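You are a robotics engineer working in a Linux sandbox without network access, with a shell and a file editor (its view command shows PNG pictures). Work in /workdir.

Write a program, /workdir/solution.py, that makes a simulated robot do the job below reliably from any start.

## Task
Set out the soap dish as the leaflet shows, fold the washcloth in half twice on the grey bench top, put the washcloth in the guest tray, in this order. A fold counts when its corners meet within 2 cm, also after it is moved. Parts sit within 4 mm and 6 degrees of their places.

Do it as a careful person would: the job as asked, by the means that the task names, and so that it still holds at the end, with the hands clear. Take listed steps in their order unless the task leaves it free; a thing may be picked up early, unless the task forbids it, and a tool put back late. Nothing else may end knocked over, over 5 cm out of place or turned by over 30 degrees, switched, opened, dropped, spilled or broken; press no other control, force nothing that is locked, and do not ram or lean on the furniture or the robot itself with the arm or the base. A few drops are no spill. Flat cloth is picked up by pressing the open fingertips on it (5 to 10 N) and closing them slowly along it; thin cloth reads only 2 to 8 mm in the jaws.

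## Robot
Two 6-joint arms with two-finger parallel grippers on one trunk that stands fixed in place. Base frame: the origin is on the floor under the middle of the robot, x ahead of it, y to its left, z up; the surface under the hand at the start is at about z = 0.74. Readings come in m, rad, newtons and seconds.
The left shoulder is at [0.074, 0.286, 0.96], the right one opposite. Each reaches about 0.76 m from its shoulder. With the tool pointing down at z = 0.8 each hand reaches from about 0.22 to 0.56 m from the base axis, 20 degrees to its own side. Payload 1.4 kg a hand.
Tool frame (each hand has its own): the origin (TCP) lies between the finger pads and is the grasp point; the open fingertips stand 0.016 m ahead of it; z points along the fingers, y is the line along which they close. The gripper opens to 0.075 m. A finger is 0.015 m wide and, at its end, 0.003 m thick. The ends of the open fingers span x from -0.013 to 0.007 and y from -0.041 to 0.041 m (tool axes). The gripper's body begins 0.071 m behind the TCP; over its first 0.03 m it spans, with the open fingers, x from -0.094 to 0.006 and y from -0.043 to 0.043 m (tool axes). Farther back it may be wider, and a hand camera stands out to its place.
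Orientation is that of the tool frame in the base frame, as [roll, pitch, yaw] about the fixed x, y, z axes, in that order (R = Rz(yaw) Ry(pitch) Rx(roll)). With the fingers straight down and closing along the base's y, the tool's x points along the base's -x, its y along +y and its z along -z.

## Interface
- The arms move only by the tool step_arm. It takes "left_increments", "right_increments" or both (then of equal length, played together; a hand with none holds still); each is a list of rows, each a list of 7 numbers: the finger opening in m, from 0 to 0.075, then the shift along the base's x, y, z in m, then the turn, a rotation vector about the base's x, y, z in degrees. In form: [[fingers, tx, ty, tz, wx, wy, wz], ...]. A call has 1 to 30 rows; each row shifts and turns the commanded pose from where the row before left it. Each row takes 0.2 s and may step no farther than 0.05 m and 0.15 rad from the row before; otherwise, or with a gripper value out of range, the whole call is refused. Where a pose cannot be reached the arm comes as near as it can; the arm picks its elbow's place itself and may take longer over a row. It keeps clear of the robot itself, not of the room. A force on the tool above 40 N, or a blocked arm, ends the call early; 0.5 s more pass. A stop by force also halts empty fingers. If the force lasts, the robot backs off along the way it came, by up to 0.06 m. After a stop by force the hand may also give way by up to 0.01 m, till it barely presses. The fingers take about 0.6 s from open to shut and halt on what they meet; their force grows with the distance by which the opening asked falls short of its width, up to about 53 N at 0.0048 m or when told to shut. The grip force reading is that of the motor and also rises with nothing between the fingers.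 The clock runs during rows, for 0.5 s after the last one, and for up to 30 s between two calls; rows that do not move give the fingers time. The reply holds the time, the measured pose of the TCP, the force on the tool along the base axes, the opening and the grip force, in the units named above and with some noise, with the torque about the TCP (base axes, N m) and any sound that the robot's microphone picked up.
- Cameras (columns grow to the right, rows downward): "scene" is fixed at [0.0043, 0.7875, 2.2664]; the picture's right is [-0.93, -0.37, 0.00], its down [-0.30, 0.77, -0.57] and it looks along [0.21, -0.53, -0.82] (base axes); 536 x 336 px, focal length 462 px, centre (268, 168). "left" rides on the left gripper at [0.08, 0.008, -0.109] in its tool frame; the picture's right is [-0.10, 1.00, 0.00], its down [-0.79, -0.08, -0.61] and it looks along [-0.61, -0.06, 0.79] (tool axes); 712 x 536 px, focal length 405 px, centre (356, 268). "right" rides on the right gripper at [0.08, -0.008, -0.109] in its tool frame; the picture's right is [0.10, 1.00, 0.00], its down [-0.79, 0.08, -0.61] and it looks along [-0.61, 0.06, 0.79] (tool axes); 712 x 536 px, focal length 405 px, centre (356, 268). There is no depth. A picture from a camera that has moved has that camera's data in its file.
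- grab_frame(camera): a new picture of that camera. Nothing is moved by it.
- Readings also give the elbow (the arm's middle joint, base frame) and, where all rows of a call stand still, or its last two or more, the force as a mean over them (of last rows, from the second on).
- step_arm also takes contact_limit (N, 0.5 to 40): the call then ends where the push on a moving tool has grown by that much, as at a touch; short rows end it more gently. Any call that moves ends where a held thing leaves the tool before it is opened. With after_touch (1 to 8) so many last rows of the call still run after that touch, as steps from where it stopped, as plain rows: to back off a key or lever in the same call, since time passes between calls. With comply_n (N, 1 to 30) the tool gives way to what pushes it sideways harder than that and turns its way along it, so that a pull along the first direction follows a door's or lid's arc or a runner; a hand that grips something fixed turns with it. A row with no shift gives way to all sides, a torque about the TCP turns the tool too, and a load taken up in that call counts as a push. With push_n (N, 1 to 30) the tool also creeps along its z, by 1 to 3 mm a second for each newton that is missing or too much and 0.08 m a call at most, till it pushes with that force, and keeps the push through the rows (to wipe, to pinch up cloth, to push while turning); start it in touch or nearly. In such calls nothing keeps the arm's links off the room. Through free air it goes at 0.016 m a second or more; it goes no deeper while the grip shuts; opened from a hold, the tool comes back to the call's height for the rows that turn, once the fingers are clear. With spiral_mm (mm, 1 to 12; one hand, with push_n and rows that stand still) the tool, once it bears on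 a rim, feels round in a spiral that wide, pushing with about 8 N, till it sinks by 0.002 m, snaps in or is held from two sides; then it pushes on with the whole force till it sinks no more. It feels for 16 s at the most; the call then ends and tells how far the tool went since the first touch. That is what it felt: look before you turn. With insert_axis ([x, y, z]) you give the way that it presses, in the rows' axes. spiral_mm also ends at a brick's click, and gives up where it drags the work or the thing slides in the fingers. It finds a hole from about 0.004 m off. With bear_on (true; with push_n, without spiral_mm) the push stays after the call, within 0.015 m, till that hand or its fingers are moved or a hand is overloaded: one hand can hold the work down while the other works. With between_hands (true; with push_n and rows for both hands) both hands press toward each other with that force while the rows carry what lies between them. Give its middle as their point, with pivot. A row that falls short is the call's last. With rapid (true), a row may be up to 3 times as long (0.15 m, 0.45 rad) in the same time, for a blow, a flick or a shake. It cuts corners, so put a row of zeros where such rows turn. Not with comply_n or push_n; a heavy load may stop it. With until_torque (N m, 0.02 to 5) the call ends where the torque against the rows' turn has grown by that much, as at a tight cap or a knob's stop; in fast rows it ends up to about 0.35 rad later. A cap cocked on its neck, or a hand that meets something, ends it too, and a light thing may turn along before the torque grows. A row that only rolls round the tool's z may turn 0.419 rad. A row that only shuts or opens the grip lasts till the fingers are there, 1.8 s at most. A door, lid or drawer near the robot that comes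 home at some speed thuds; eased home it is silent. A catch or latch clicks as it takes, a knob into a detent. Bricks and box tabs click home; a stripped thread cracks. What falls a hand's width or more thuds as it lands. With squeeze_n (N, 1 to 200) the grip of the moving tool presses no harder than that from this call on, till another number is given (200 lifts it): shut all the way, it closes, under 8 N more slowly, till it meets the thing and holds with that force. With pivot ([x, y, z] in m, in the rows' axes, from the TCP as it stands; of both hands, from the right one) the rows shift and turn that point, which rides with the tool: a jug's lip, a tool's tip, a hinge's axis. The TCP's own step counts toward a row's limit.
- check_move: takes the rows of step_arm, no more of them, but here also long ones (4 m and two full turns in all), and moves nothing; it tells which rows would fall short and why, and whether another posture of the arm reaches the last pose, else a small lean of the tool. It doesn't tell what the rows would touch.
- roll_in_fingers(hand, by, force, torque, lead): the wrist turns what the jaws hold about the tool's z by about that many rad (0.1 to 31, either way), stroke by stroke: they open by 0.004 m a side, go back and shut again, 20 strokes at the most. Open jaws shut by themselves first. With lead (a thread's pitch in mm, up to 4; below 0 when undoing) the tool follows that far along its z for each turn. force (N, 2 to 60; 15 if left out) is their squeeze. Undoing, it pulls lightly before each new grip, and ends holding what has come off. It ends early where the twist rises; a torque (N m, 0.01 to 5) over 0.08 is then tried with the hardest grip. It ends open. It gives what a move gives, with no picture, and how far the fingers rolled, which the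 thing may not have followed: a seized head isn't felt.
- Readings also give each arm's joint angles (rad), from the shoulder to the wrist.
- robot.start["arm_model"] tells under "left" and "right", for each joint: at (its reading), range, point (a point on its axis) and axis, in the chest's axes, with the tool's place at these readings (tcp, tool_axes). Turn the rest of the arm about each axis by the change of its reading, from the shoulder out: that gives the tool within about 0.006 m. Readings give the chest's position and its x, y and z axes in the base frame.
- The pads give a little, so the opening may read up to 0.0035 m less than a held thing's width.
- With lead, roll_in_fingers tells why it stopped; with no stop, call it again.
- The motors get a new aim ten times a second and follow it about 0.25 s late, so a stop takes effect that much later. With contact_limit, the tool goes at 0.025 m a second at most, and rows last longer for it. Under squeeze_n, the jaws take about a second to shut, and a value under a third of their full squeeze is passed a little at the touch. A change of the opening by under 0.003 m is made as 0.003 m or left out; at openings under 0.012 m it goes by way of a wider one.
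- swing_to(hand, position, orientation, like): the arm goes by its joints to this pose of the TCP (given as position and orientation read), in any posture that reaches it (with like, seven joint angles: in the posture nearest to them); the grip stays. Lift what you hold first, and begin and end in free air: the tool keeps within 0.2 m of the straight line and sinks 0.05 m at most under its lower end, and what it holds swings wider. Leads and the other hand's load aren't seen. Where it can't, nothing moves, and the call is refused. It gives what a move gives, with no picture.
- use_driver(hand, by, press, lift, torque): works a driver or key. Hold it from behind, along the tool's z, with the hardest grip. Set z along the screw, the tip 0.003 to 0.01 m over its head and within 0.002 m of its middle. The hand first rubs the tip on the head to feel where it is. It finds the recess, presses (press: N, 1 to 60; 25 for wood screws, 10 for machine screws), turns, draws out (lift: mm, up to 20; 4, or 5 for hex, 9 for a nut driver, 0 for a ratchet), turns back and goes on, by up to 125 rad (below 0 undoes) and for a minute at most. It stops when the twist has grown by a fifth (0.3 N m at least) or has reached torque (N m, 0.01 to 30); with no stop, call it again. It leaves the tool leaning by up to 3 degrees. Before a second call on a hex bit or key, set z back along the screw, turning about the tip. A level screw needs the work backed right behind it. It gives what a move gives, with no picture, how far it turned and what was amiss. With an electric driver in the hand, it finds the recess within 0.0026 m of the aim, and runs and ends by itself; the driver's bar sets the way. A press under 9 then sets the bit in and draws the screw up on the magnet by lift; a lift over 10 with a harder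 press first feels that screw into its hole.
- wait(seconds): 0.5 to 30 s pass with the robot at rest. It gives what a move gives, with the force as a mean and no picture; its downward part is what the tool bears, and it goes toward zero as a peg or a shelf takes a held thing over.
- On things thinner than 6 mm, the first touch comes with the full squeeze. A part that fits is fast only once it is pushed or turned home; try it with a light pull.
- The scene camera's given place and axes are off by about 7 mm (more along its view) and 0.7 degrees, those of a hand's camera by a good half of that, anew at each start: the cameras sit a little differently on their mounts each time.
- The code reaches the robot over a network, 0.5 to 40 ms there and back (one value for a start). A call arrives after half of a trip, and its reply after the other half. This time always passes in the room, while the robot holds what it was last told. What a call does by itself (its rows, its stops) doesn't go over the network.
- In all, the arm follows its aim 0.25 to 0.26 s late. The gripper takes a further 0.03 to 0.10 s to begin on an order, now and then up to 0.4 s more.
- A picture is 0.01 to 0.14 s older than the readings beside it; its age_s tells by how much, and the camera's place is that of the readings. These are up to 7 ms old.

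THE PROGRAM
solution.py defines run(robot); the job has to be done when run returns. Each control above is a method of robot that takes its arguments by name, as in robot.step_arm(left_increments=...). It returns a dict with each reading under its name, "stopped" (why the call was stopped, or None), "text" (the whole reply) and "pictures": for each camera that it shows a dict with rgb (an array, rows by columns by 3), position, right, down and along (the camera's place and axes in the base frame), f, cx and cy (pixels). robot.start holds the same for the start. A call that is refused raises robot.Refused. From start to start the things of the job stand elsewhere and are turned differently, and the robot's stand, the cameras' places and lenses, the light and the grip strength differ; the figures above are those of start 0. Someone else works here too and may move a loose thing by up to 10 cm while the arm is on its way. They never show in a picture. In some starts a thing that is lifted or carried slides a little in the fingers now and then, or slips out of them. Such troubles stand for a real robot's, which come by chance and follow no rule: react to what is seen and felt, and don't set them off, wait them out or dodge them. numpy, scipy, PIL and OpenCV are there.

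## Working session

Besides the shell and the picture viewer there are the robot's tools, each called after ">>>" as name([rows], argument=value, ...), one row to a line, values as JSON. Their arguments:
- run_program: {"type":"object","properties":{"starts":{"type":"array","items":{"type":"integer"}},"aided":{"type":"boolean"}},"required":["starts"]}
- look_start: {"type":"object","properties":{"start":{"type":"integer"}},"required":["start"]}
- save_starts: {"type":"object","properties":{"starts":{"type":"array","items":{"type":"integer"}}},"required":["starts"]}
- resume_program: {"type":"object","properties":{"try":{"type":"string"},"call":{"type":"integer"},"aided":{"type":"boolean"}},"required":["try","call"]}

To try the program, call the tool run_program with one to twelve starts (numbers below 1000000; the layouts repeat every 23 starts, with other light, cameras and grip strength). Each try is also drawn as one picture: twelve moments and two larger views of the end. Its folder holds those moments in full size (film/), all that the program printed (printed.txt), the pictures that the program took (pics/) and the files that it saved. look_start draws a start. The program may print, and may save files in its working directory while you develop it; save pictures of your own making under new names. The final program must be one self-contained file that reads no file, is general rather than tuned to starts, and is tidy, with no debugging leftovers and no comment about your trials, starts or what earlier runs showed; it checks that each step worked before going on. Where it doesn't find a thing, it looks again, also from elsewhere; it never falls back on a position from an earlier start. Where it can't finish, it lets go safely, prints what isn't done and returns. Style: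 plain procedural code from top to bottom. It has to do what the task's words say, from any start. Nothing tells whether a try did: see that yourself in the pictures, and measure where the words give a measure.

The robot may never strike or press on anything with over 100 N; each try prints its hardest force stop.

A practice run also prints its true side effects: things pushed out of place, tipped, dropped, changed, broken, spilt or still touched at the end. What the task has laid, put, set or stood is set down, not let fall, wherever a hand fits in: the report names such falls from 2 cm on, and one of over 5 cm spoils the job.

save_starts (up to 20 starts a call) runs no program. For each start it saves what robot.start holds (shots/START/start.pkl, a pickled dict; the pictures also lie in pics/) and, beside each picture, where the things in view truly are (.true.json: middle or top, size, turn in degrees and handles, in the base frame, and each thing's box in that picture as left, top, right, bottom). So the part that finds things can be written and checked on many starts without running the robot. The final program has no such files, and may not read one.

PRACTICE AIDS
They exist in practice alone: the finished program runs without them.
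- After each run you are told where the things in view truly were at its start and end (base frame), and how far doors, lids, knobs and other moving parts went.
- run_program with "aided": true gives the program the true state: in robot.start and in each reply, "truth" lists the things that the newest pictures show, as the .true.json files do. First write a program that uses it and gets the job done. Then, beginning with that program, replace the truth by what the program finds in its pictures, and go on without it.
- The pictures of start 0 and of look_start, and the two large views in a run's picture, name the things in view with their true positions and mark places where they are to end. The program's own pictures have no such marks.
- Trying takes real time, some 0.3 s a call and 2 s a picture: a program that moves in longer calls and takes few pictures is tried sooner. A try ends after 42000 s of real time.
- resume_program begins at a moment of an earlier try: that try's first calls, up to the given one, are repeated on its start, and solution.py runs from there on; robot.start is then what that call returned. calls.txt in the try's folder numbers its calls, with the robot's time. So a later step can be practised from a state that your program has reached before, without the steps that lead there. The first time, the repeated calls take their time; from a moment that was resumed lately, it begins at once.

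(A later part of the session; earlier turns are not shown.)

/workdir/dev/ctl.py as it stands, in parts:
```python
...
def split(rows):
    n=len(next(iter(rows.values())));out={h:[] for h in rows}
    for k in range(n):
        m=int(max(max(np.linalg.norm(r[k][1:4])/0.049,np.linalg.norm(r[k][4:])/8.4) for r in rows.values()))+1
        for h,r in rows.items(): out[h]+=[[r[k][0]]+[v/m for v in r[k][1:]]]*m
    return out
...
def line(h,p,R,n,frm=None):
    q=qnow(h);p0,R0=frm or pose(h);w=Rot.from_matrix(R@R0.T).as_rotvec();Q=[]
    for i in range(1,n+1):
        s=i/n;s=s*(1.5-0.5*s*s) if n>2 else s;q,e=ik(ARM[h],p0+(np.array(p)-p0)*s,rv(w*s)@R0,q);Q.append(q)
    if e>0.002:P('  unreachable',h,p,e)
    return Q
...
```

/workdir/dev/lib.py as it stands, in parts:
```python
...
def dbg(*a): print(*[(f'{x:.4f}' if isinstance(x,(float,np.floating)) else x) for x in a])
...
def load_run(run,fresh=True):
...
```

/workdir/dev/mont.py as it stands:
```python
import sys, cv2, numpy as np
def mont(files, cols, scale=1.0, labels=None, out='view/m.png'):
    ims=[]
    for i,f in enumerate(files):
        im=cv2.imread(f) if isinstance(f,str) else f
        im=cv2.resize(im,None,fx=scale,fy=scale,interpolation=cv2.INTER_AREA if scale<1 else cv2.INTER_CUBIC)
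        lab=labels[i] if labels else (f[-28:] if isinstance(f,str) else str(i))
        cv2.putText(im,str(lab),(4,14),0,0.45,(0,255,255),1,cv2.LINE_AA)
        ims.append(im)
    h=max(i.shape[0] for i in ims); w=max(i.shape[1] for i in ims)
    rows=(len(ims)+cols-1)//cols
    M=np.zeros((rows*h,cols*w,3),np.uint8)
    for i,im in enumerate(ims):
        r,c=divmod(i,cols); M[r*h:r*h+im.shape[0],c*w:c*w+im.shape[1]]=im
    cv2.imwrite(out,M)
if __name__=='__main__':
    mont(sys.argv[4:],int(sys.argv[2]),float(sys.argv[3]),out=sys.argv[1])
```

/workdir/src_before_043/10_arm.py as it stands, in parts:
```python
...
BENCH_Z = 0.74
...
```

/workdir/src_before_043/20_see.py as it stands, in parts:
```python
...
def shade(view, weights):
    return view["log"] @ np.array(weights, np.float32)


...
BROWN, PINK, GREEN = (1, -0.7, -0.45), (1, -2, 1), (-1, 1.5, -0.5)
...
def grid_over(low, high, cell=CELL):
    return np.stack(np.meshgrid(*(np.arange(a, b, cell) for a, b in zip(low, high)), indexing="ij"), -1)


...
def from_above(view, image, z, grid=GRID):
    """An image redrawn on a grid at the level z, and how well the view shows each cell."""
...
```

View /workdir/view/m.png

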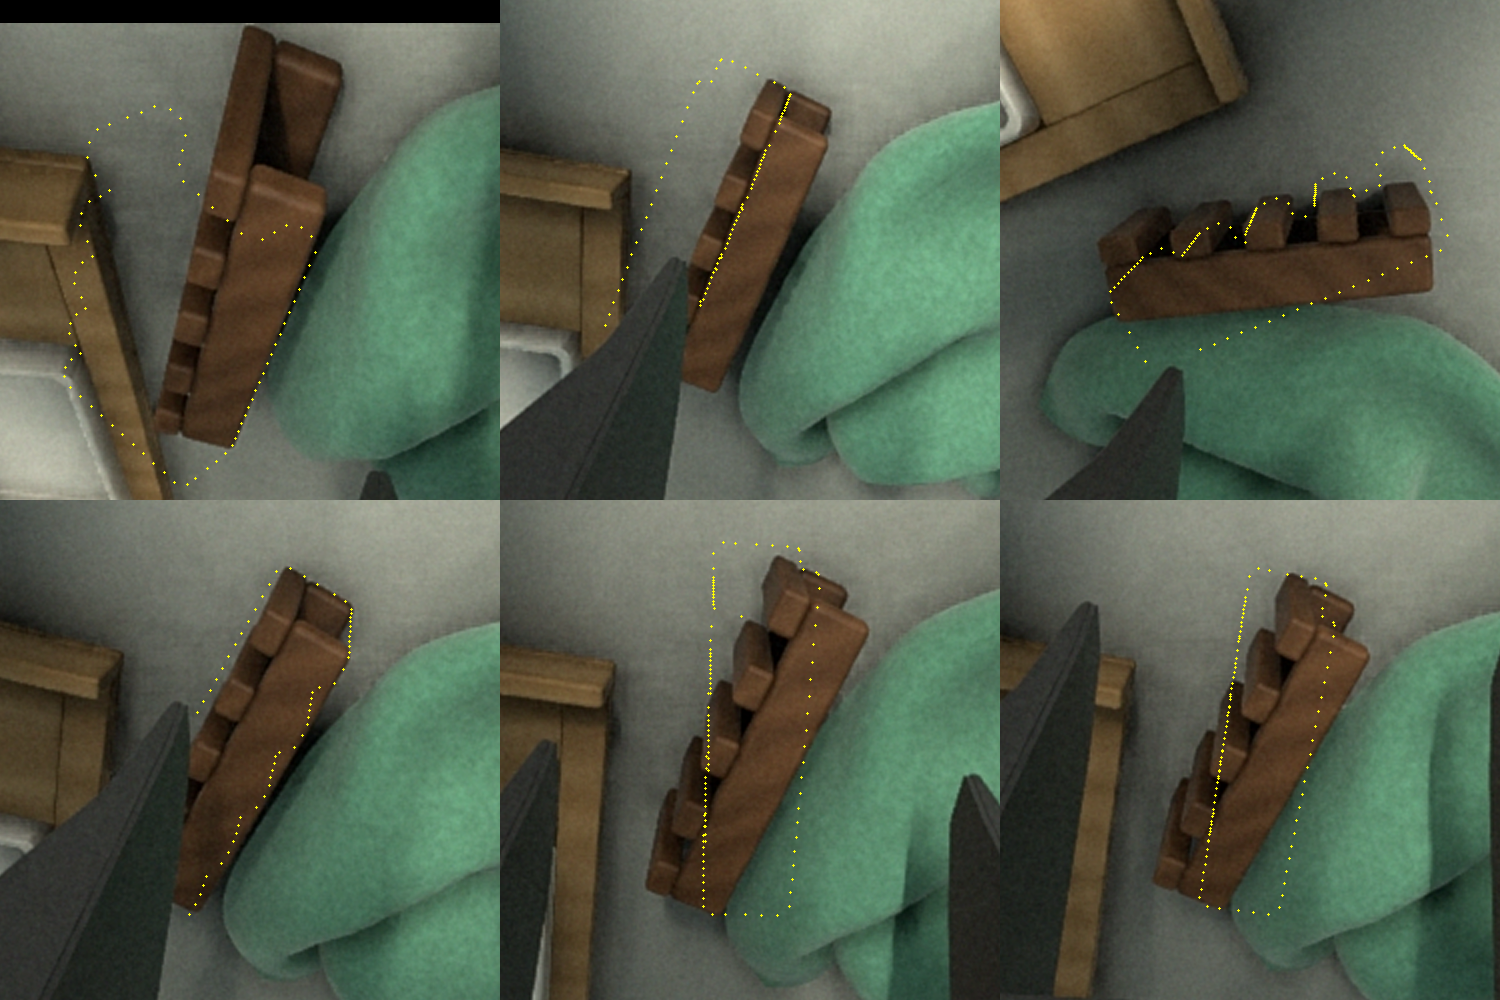

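```bash
cd /workdir/dev; cat > crop2.py <<'E'
from lib import *
import re
# far-corner pictures of the strip, rectified to the bench plane (1 px = 0.25 mm), with the true corners
ims=[];lab=[]
for run in sys.argv[1:]:
    vs=load_run(run); L=open(f'/workdir/runs/{run}/dbg.txt').read()
    for m in list(re.finditer(r'\[(\d+)\] far corner (-?1) \[\s*(\S+)\s+(\S+)\s*\]',L))[:2]:
        v=[v for v in vs if v['n']<=int(m[1]) and v['camera']=='left'][-1]; c0=np.array([float(m[3]),float(m[4])])
        g=grid_over(c0-0.045,c0+0.045,0.00025)
        im=from_above(v,v['rgb'].astype(np.float32),BENCH_Z+0.006,g)[0][::-1,::-1,::-1]
        C=np.array(v['truth']['washcloth']['own_corners']); C=C[np.argsort(np.linalg.norm(C[:,:2]-c0,axis=1))[:2]]; C=C[np.argsort(C[:,2])]
        ims.append(np.clip(im*1.5,0,255).astype(np.uint8)); lab.append(f"{run[4:]} {m[2]} up-low {((C[1]-C[0])*1000).round().astype(int).tolist()}")
mont(ims,4,1.0,lab,'/workdir/view/m.png')
E
python3 crop2.py 043_start115 043_start118 043_start96 043_start120 043_start121 043_start123 043_start124 043_start125
```

```text
(no output)
```

View /workdir/view/m.png

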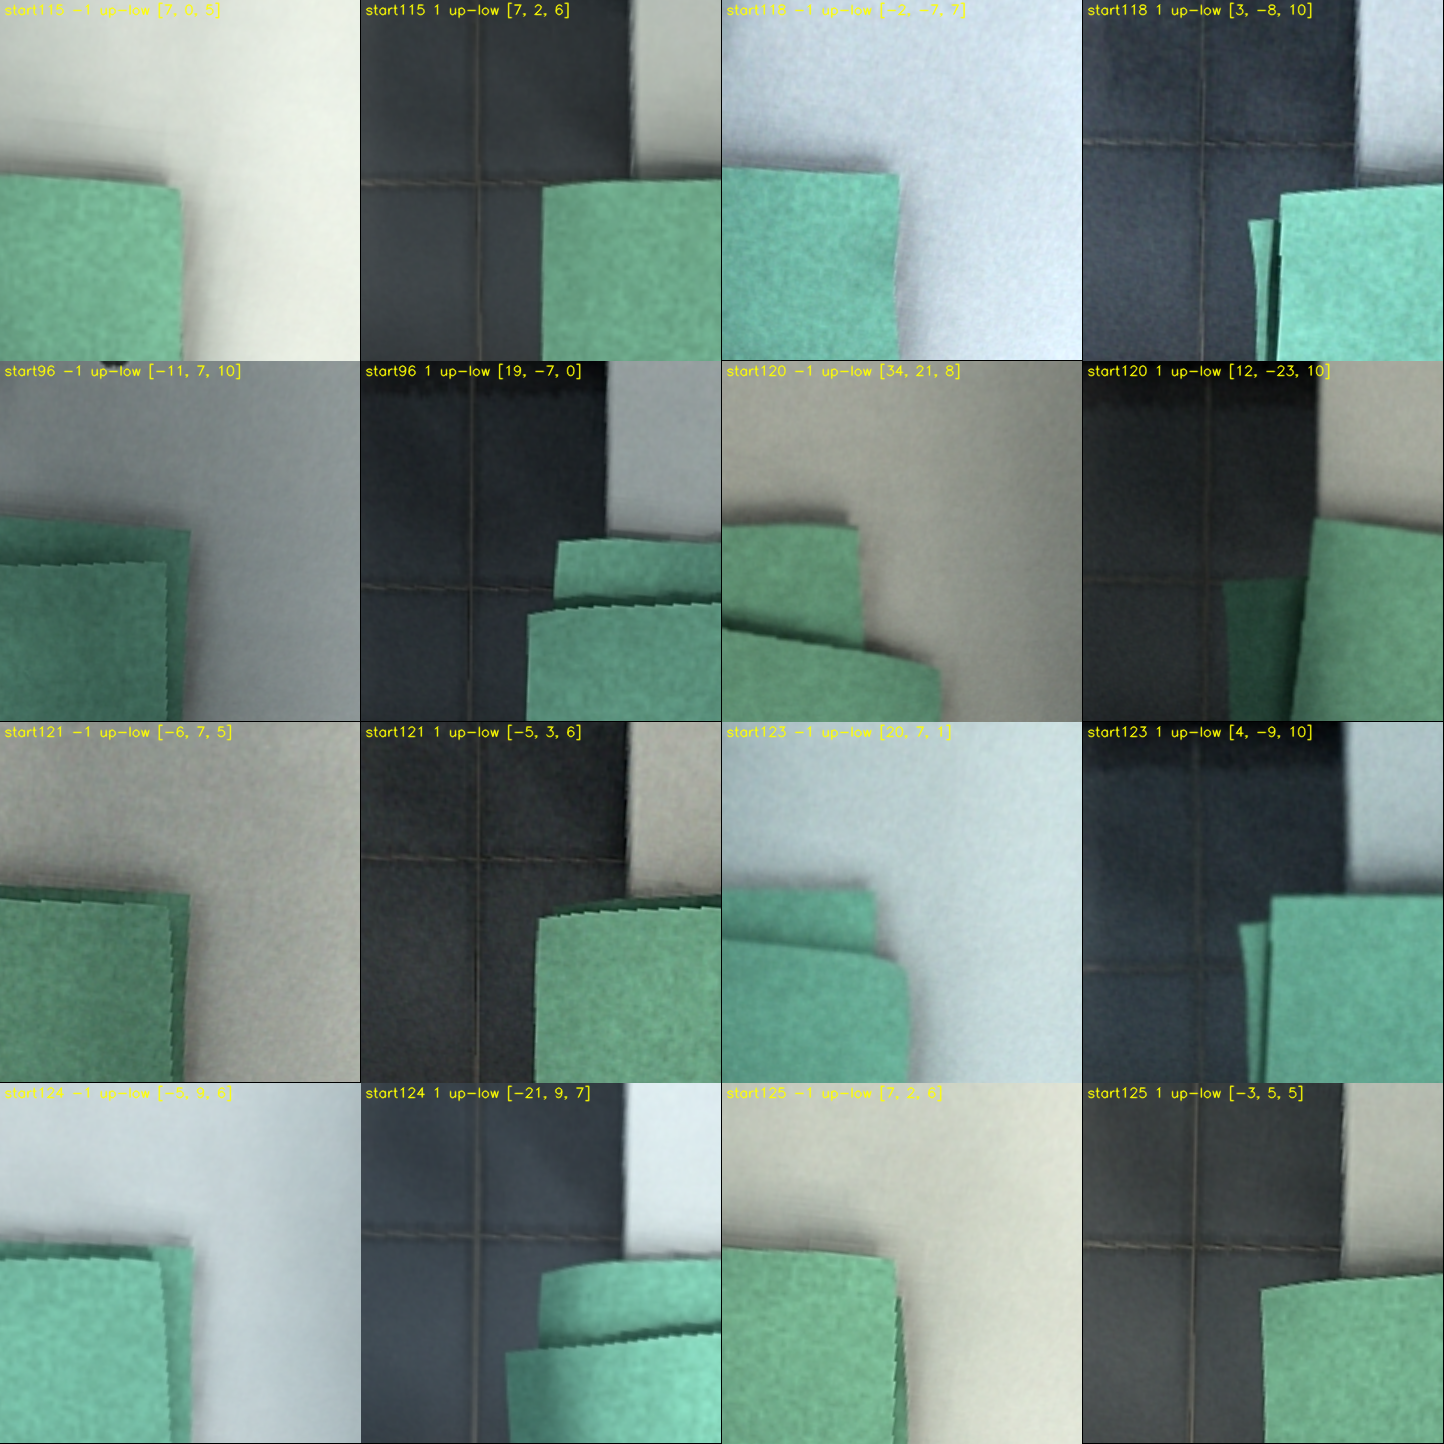

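```bash
cd /workdir; ls -l --time-style=full-iso runs/043_start125/pics/*.png | awk '{print substr($7,1,8), $9}' | sed 's|runs/.*/||' | sort -k2 -n | tail -60 | tr '\n' ' '; echo; tail -5 runs/043_start125/calls.txt | cut -c1-200; sed -n '/^def go_look/,/^def /p' src/*.py;  sed -n '/^def still_look/,/^def /p' src/*.py
```

```text
00:00:00 373_scene.png 00:00:00 376_left.png 00:00:00 380_right.png 00:00:00 381_scene.png 00:00:00 385_left.png 00:00:00 388_right.png 00:00:00 397_scene.png 00:00:00 398_left.png 00:00:00 399_right.png 00:00:00 402_scene.png 00:00:00 404_scene.png 00:00:00 410_scene.png 00:00:00 413_left.png 00:00:00 417_right.png 00:00:00 418_scene.png 00:00:00 423_left.png 00:00:00 435_left.png 00:00:00 438_left.png 00:00:00 439_scene.png 00:00:00 442_left.png 00:00:00 443_scene.png 00:00:00 448_left.png 00:00:00 449_scene.png 00:00:00 455_left.png 00:00:00 456_scene.png 00:00:00 458_left.png 00:00:00 459_scene.png 00:00:00 464_scene.png 00:00:00 467_left.png 00:00:00 471_right.png 00:00:00 475_left.png 00:00:00 479_right.png 00:00:00 480_scene.png 00:00:00 482_scene.png 00:00:00 483_scene.png 00:00:00 486_right.png 00:00:00 489_right.png 00:00:00 492_right.png 00:00:00 495_right.png 00:00:00 499_right.png 00:00:00 504_left.png 00:00:00 511_left.png 00:00:00 513_left.png 00:00:00 514_scene.png 00:00:00 522_scene.png 00:00:00 525_left.png 00:00:00 529_right.png 00:00:00 533_left.png 00:00:00 537_right.png 00:00:00 538_scene.png 00:00:00 541_right.png 00:00:00 544_right.png 00:00:00 548_right.png 00:00:00 552_left.png 00:00:00 559_left.png 00:00:00 562_left.png 00:00:00 563_scene.png 00:00:00 572_right.png 00:00:00 573_scene.png 00:00:00 575_right.png 
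530 912.6 s step_arm
531 912.6 s grab_frame
532 914.6 s step_arm
533 916.3 s step_arm
534 920.4 s step_arm
def go_look(hand, target, distance, swing=0.0, lean=-15 * DEG, side=0.0, above=6 * DEG, floor=0.85):
    """Takes a picture of the target from the free pose in reach that is most like the one asked."""
    park(OTHER[hand])
    costs, poses = [], []
    for farther in (0, -0.03, 0.04, 0.08, 0.13, 0.2, 0.3):
        for share in (1, 0.75, 0.5, 0.25, 0):
            for more in np.arange(-20, 56, 5) * DEG:
                axes = tool_axes(bearing(hand, target) + swing * share, lean + more, side * share)
                pose = view_pose(hand, target, distance + farther, axes, above)
                if pose[0][2] >= floor and 0.16 < pose[0][0] < 0.57 and -27 * DEG < lean + more < 35 * DEG:
                    costs.append((farther / 0.06) ** 2 + ((1 - share) / 0.4) ** 2 + (more / (15 * DEG)) ** 2)
                    poses.append(pose)
    if not poses:
        return None
    costs = np.where(joints_for(hand, poses)[1] > 0.03, costs, np.inf)
    if np.isinf(costs.min()):
        return None
    travel(hand, poses[costs.argmin()], 0.86)
    return still_look(hand)


def still_look(hand):
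def still_look(hand):
    """A picture from the hand's camera once the arm has come to rest."""
    for _ in range(3):
        before = hand_pose(hand)
        set_grip(hand, ARM[hand]["grip"], 1)
        if miss(hand, before) < 0.0005:
            break
    return look(hand)


def nearest_hand(point):
```

```bash
cd /workdir; python3 - <<'E'
import re
for run in ('043_start125',):
    T={}
    for l in open(f'runs/{run}/calls.txt'):
        m=re.match(r'(\d+) ([\d.]+) s',l)
        if m: T[int(m[1])]=float(m[2])
    last=0; on=False; out=[]
    for l in open(f'runs/{run}/dbg.txt'):
        m=re.match(r'\[(\d+)\] (.{0,22})',l)
        if not m: continue
        if 'CHECKPOINT parts' in l: on=True
        t=T.get(int(m[1]),last)
        if on and t-last>=2.5: out.append(f"{m[2].split('[')[0].split('(')[0].strip()[:16]} +{t-last:.0f}")
        if t-last>=2.5 or not on: last=t
    print('; '.join(out))
E
awk '/CHECKPOINT parts/{f=1} f' runs/043_start116/dbg.txt | grep -E "BOX|CLOTH (look|hang)|pairs|STOP" | cut -c1-175
```

```text
CLOTH look 0 +19; corner left +11; pressed l: along +4; closed l: along  +7; CLOTH aside +4; corner right +6; over r: along 0. +4; pressed r: along +3; closed r: along  +7; stretch 0.0872 +7; stretch 0.1052 +3; CLOTH hanging +13; CLOTH draped +8; CLOTH look 0 +29; box near +7; box near +4; over l: along -0 +5; pressed l: along +2; closed l: along  +8; CLOTH hanging +5; CLOTH draped +5; CLOTH look 1 +32; box near +10; slide room 0.630 +10; box near +14; CLOTH corner +4; CLOTH corner +4; CLOTH gripped +17; CLOTH mid +11; CLOTH look 2 +49; LOOK top +4; LOOK side +5; fits tray right +6; fits tray right +2; box near +11; box near +11; on bench l: alon +10; CORNERS left shu +6; CLOTH look 2 +52; fits tray right +5; fits tray right +3; box near +11; box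 near +11; on bench l: alon +10; CORNERS left shu +16; CORNERS propped  +13; SUMMARY arcL 280 +10
[395] CLOTH look 0 [[491, -38, 3], [538, -137, 3], [317, -45, 6], [462, 103, 4]] d03 144 d12 239 d01 110 d23 207 d02 174 d13 252 open 0.4300 top 0.0540 w [0.0, 0.0] t 569.5000
[395] BOX 0 (0.4619 -0.0212 0.7400 | -27.3) size [214. 165.] stray 29 gaps [13. 22. 32. 10.] corners [[314, -28], [549, -168], [554, 9], [430, 102]] 0.4532 
[395] pairs [(1.3, [0.468, 0.103], [0.322, -0.044], -1), (6.6, [0.468, 0.103], [0.55, -0.134], 1), (7.0, [0.468, 0.103], [0.56, -0.083], 1)]
[425] STOP stopped in row 2 (left hand): the held thing left the tool; the commanded pose is now the measured one ["left joints allow a turn about the tool's z of: [1.92, -2.2
[429] CLOTH hanging [[552, 139, 3], [582, 85, 113], [576, 125, 342], [568, 180, 97]] d03 104 d12 233 d01 126 d23 251 d02 340 d13 97 open 0.1300 top 0.3550 w [0.0, 0.0028] t 63
[452] CLOTH look 0 [[538, 131, 3], [517, -36, 4], [296, -87, 3], [501, 86, 18]] d03 60 d12 227 d01 168 d23 269 d02 326 d13 124 open 0.4400 top 0.0480 w [0.0, 0.0] t 691.6000
[452] BOX 0 (0.4710 -0.0160 0.7400 | 48.2) size [242. 128.] stray 33 gaps [40.  7.  0.  4.] corners [[455, -130], [586, 17], [525, 123], [317, -74]] 0.4379 
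[452] pairs [(5.2, [0.543, 0.131], [0.567, -0.028], 1), (6.3, [0.486, 0.103], [0.3, -0.088], -1), (7.2, [0.543, 0.131], [0.546, -0.049], 1)]
[492] CLOTH hanging [[275, 135, 284], [274, -131, 282], [244, -169, 75], [271, 96, 42]] d03 245 d12 213 d01 266 d23 268 d02 370 d13 330 open 0.0900 top 0.3120 w [0.0024, 0.004
[517] CLOTH look 0 [[599, 119, 6], [553, -146, 3], [336, -167, 4], [322, 110, 3]] d03 277 d12 218 d01 269 d23 277 d02 389 d13 345 open 0.9600 top 0.0220 w [0.0, 0.0] t 821.100
[517] BOX 0 (0.4643 -0.0200 0.7400 | 2.7) size [269. 276.] stray 16 gaps [14.  1.  6.  3.] corners [[337, -181], [588, -135], [608, 124], [324, 113]] 1.0074 
[517] pairs [(-0.5, [0.325, 0.11], [0.338, -0.167], -1), (2.0, [0.606, 0.118], [0.584, -0.15], 1), (3.0, [0.338, -0.167], [0.584, -0.15], -1)]
```

```bash
cd /workdir/dev; cat > tc.py <<'E'
from lib import *
import re
def corner_steps(view, rough, sides, level, thr=0.03, debug=None):
    cell = 0.0005
    local = grid_over((-0.075, -0.075), (0.025, 0.025), cell)
    grid = rough[:2] + local @ sides[:, :2]
    light, shown = from_above(view, view["log"][..., 1], BENCH_Z + level, grid)
    green = from_above(view, cv2.blur(shade(view, GREEN), (3, 3)), BENCH_Z + level, grid)[0] > 0.27
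    green = ndimage.binary_opening(green & (shown > 0), iterations=2)
    clear = ndimage.minimum_filter(shown, 13) > 0
    legs = []
    for turned in (False, True):
        image = light.T if turned else light
        step = 3 * (ndimage.gaussian_filter1d(image, 1.2, 0, 1) - ndimage.gaussian_filter1d(image, 4.0, 0, 1)) * (clear.T if turned else clear)
        step = np.clip(step, -0.08, 0.08)
        lines = [cv2.line(np.zeros((91, 91), np.float32), (43, 45), (1, 45 + slant), 1) for slant in range(-15, 16, 3)]
        leg = np.max([abs(cv2.filter2D(step, -1, line / line.sum())) for line in lines], axis=0)
        legs.append(leg.T if turned else leg)
    score = np.minimum(*legs) * ndimage.binary_dilation(green, iterations=3)
    peaks = (score > thr) & (score == ndimage.maximum_filter(score, 5)) & (local > -0.05).all(2)
    if not peaks.any(): return None
    top = min(local[peaks], key=sum)
    near = local[green & (local > top - 0.012).all(2)]
    outer = near.max(0)
    if debug is not None:
        im = np.clip(from_above(view, view['rgb'].astype(np.float32), BENCH_Z + level, grid)[0][..., ::-1] * 1.5, 0, 255).astype(np.uint8)
        im = cv2.resize(im, None, fx=1.3, fy=1.3)
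        for p, c in [(q, (255, 0, 0)) for q in local[peaks]] + [(top, (0, 0, 255)), (outer, (0, 255, 255))]:
            cv2.circle(im, tuple(((p[::-1] + 0.075) / cell * 1.3).round().astype(int).tolist()), 2, c, -1)
        debug.append(im[::-1, ::-1].copy())
    return top, outer, score[peaks].min()
if __name__=='__main__':
    ims=[];lab=[]
    for run in sys.argv[1:]:
        vs=load_run(run); L=open(f'/workdir/runs/{run}/dbg.txt').read()
        for m in list(re.finditer(r'\[(\d+)\] far corner (-?1) \[\s*(\S+)\s+(\S+)\s*\]',L))[:2]:
            v=[v for v in vs if v['n']<=int(m[1]) and v['camera']=='left'][-1]; c0=np.array([float(m[3]),float(m[4])]); s=int(m[2])
            C=np.array(v['truth']['washcloth']['own_corners']); C=C[np.argsort(np.linalg.norm(C[:,:2]-c0,axis=1))[:2]]
            r=corner_steps(v,c0,np.array([X,s*Y]),0.008,debug=ims)
            lab.append(f"{run[9:]} {s} {abs((C[1]-C[0])[:2]*1000).round().astype(int).tolist()} {((r[1]-r[0])*1000).round().astype(int).tolist()}")
    mont(ims,6,1.0,lab,'/workdir/view/m.png')
E
python3 tc.py 043_start115 043_start118 043_start96 043_start120 043_start121 043_start123 043_start124 043_start125
```

```text
Traceback (most recent call last):
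  File "/workdir/dev/tc.py", line 40, in <module>
    lab.append(f"{run[9:]} {s} {abs((C[1]-C[0])[:2]*1000).round().astype(int).tolist()} {((r[1]-r[0])*1000).round().astype(int).tolist()}")
                                                                                           ~^^^
TypeError: 'NoneType' object is not subscriptable
```

View /workdir/view/m.png

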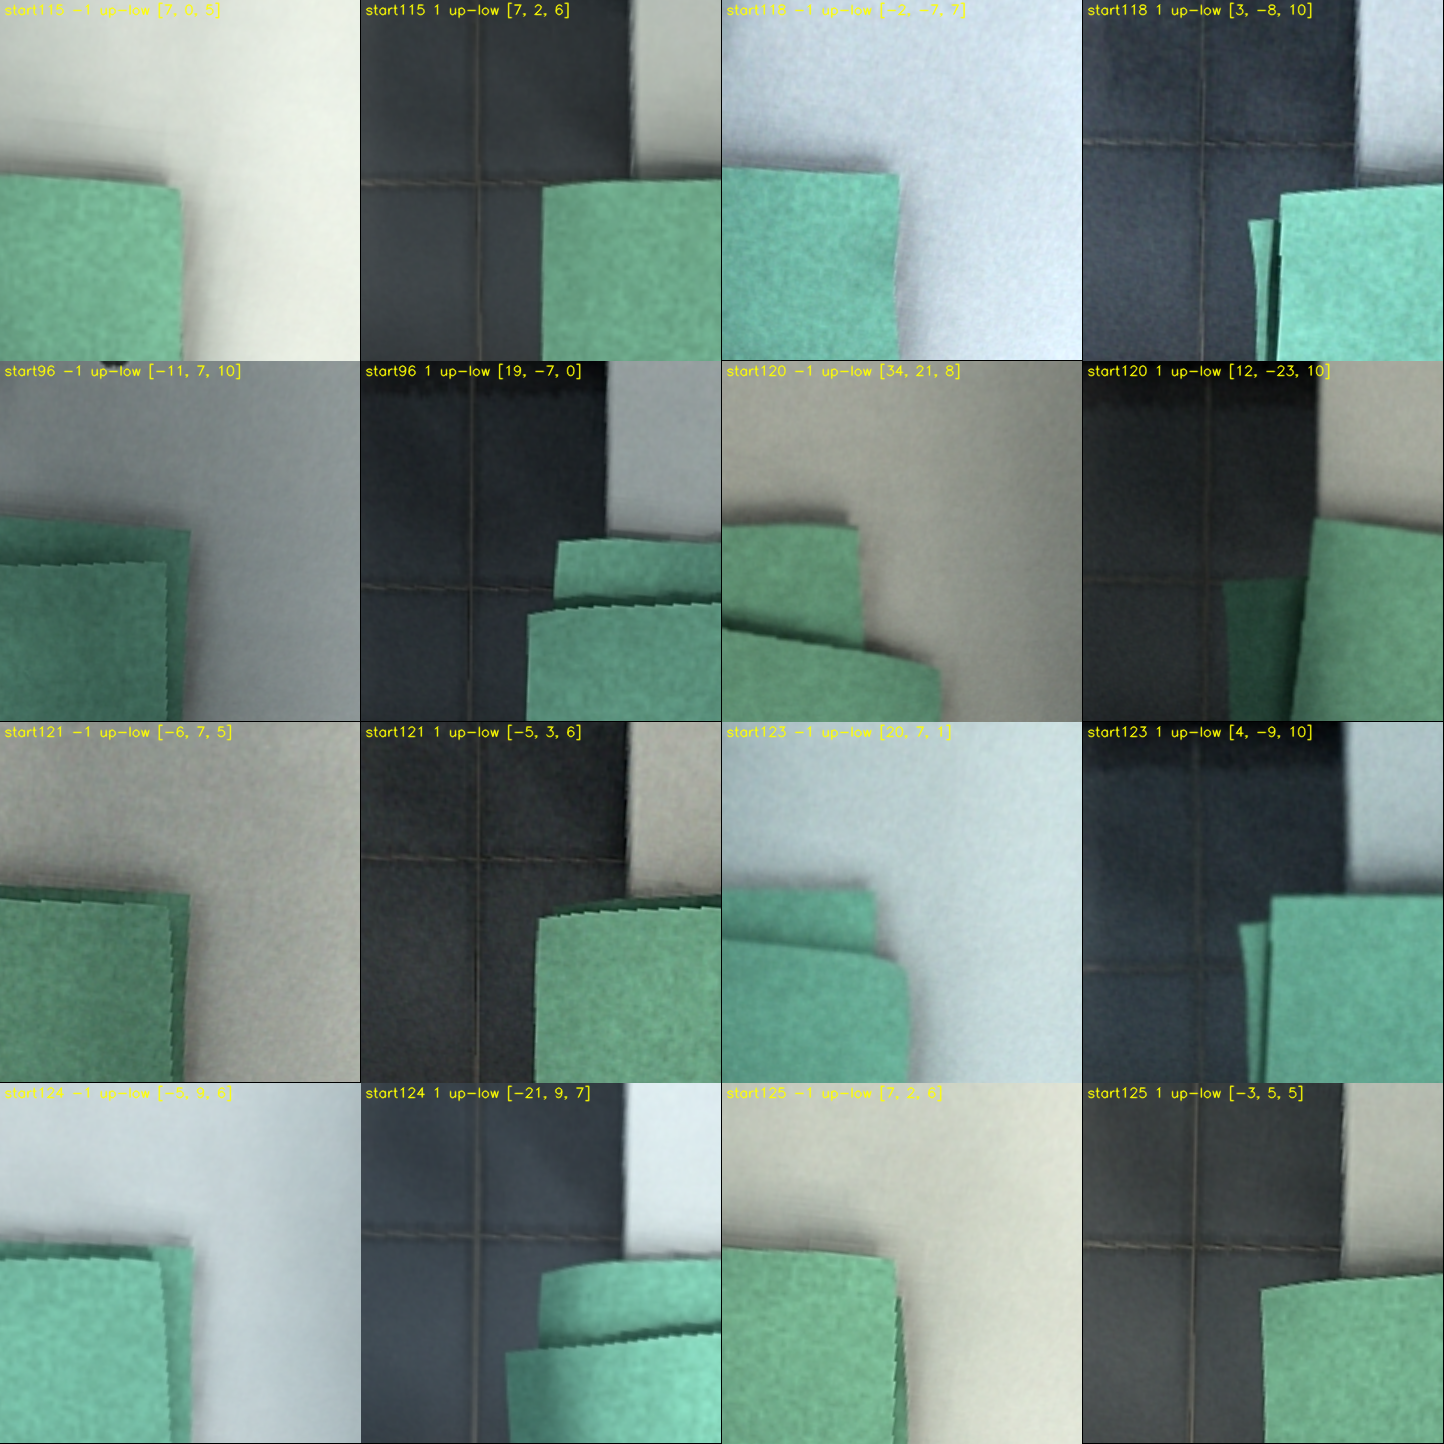

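```bash
cd /workdir/dev; cat > tc.py <<'E'
from lib import *
import re
def corner_steps(view, rough, sides, level, thr=0.022, debug=None):
    cell = 0.0005
    local = grid_over((-0.075, -0.075), (0.025, 0.025), cell)
    grid = rough[:2] + local @ sides[:, :2]
    tones, shown = from_above(view, np.dstack([view["log"][..., 1], 0.5 * shade(view, GREEN)]), BENCH_Z + level, grid)
    green = ndimage.binary_opening((tones[..., 1] > 0.135) & (shown > 0), iterations=2)
    clear = ndimage.minimum_filter(shown, 13) > 0
    lines = [cv2.line(np.zeros((91, 91), np.float32), (43, 45), (1, 45 + slant), 1) for slant in range(-15, 16, 3)]
    legs = []
    for axis in (0, 1):
        step = 4 * (ndimage.gaussian_filter1d(tones, 1.2, axis, 1) - ndimage.gaussian_filter1d(tones, 4.0, axis, 1))
        step = np.clip(step, -0.06, 0.06) * clear[..., None]
        legs.append(np.max([abs(cv2.filter2D(step, -1, (line.T if axis else line) / line.sum())).max(2) for line in lines], axis=0))
    score = np.minimum(*legs) * ndimage.binary_dilation(green, iterations=3)
    peaks = (score > thr) & (score == ndimage.maximum_filter(score, 5)) & (local > -0.05).all(2)
    top = min(local[peaks], key=sum) if peaks.any() else np.zeros(2)
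    near = local[green & (local > top - 0.012).all(2)]
    outer = near.max(0) if len(near) else top
    if debug is not None:
        im = np.clip(from_above(view, view['rgb'].astype(np.float32), BENCH_Z + level, grid)[0][..., ::-1] * 1.5, 0, 255).astype(np.uint8)
        im = cv2.resize(im, None, fx=1.3, fy=1.3)
        for p, c in [(q, (255, 0, 0)) for q in local[peaks]] + [(top, (0, 0, 255)), (outer, (0, 255, 255))]:
            cv2.circle(im, tuple(((p[::-1] + 0.075) / cell * 1.3).round().astype(int).tolist()), 2, c, -1)
        debug.append(im[::-1, ::-1].copy())
    return top, outer, peaks.any()
if __name__=='__main__':
    ims=[];lab=[]
    for run in sys.argv[1:]:
        vs=load_run(run); L=open(f'/workdir/runs/{run}/dbg.txt').read()
        for m in list(re.finditer(r'\[(\d+)\] far corner (-?1) \[\s*(\S+)\s+(\S+)\s*\]',L))[:2]:
            v=[v for v in vs if v['n']<=int(m[1]) and v['camera']=='left'][-1]; c0=np.array([float(m[3]),float(m[4])]); s=int(m[2])
            C=np.array(v['truth']['washcloth']['own_corners']); C=C[np.argsort(np.linalg.norm(C[:,:2]-c0,axis=1))[:2]]
            r=corner_steps(v,c0,np.array([X,s*Y]),0.008,debug=ims)
            lab.append(f"{run[9:]} {s} {abs((C[1]-C[0])[:2]*1000).round().astype(int).tolist()} {((r[1]-r[0])*1000).round().astype(int).tolist()}")
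    mont(ims,6,1.0,lab,'/workdir/view/m.png')
E
python3 tc.py 043_start115 043_start118 043_start96 043_start120 043_start121 043_start123 043_start124 043_start125 && echo ok
```

```text
ok
```

```bash
cd /workdir; ls; ls runs | tail -20; wc -l src/*.py dev/*.py
```

```text
__pycache__
dev
pics
runs
shots
solution.py
src
src_before_031
src_before_032
src_before_041
src_before_042
src_before_043
start0
view
042_start109
042_start111
042_start114
042_start90
042_start92
042_start94
042_start96
042_start98
043_start115
043_start116
043_start117
043_start118
043_start120
043_start121
043_start122
043_start123
043_start124
043_start125
043_start126
043_start96
   417 src/10_arm.py
   483 src/20_see.py
   183 src/30_survey.py
   547 src/40_parts.py
   758 src/50_cloth.py
    55 src/60_job.py
     9 dev/build.py
    11 dev/c1.py
    18 dev/c2.py
    19 dev/c3.py
   121 dev/c32.py
    16 dev/c4.py
    26 dev/c5.py
    11 dev/c6.py
    15 dev/c7.py
    15 dev/cal1.py
    22 dev/cal2.py
    35 dev/cal3.py
    18 dev/cal4.py
    53 dev/cal5.py
    70 dev/cl.py
    16 dev/crop.py
    13 dev/crop2.py
    67 dev/ctl.py
    20 dev/e1.py
    23 dev/e10.py
     9 dev/e11.py
    60 dev/e12.py
    76 dev/e13.py
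    11 dev/e14.py
    28 dev/e15.py
    38 dev/e16.py
    30 dev/e17.py
    16 dev/e2.py
    17 dev/e3.py
    29 dev/e4.py
    61 dev/e5.py
    74 dev/e6.py
    22 dev/e7.py
    30 dev/e8.py
    22 dev/e9.py
     5 dev/ed.py
    67 dev/exp_head.py
    22 dev/f2.py
    18 dev/f3.py
    35 dev/f4.py
    22 dev/f5.py
    18 dev/f6.py
    17 dev/f7.py
    23 dev/f8.py
    88 dev/fake.py
    36 dev/fing.py
   101 dev/hooks.py
     5 dev/hp.py
     7 dev/hv.py
    42 dev/kin.py
     8 dev/last.py
    16 dev/leaf.py
    45 dev/lib.py
    31 dev/mkset.py
    17 dev/mont.py
   124 dev/p32.py
    22 dev/p32b.py
    11 dev/pick.py
    30 dev/plancheck.py
    25 dev/pn.py
    13 dev/pt.py
    18 dev/q2.py
    28 dev/sp.py
    10 dev/st1.py
    31 dev/st2.py
    32 dev/st3.py
     8 dev/st4.py
    25 dev/st5.py
    28 dev/st6.py
    21 dev/st7.py
    17 dev/st8.py
    10 dev/st9.py
    10 dev/st9b.py
    25 dev/t1.py
    15 dev/t10.py
    25 dev/t11.py
    27 dev/t12.py
    22 dev/t13.py
    20 dev/t14.py
    19 dev/t15.py
    18 dev/t16.py
    22 dev/t17.py
    13 dev/t18.py
    26 dev/t19.py
    41 dev/t2.py
    19 dev/t20.py
    24 dev/t21.py
    36 dev/t22.py
    15 dev/t23.py
    12 dev/t24.py
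    16 dev/t3.py
    31 dev/t4.py
    14 dev/t5.py
    13 dev/t6.py
    19 dev/t7.py
    14 dev/t8.py
     7 dev/t9.py
    18 dev/t90.py
     9 dev/t_ev.py
    12 dev/t_g2.py
    13 dev/t_guard.py
     9 dev/t_heap.py
    15 dev/t_loose.py
    14 dev/t_loose2.py
     7 dev/t_reach.py
    45 dev/t_tow.py
    37 dev/tc.py
    84 dev/vis.py
    17 dev/ways.py
    39 dev/x11.py
    51 dev/x12.py
    74 dev/x13.py
    22 dev/x14.py
    82 dev/x15.py
    83 dev/x7.py
    67 dev/x9.py
  5841 total
```

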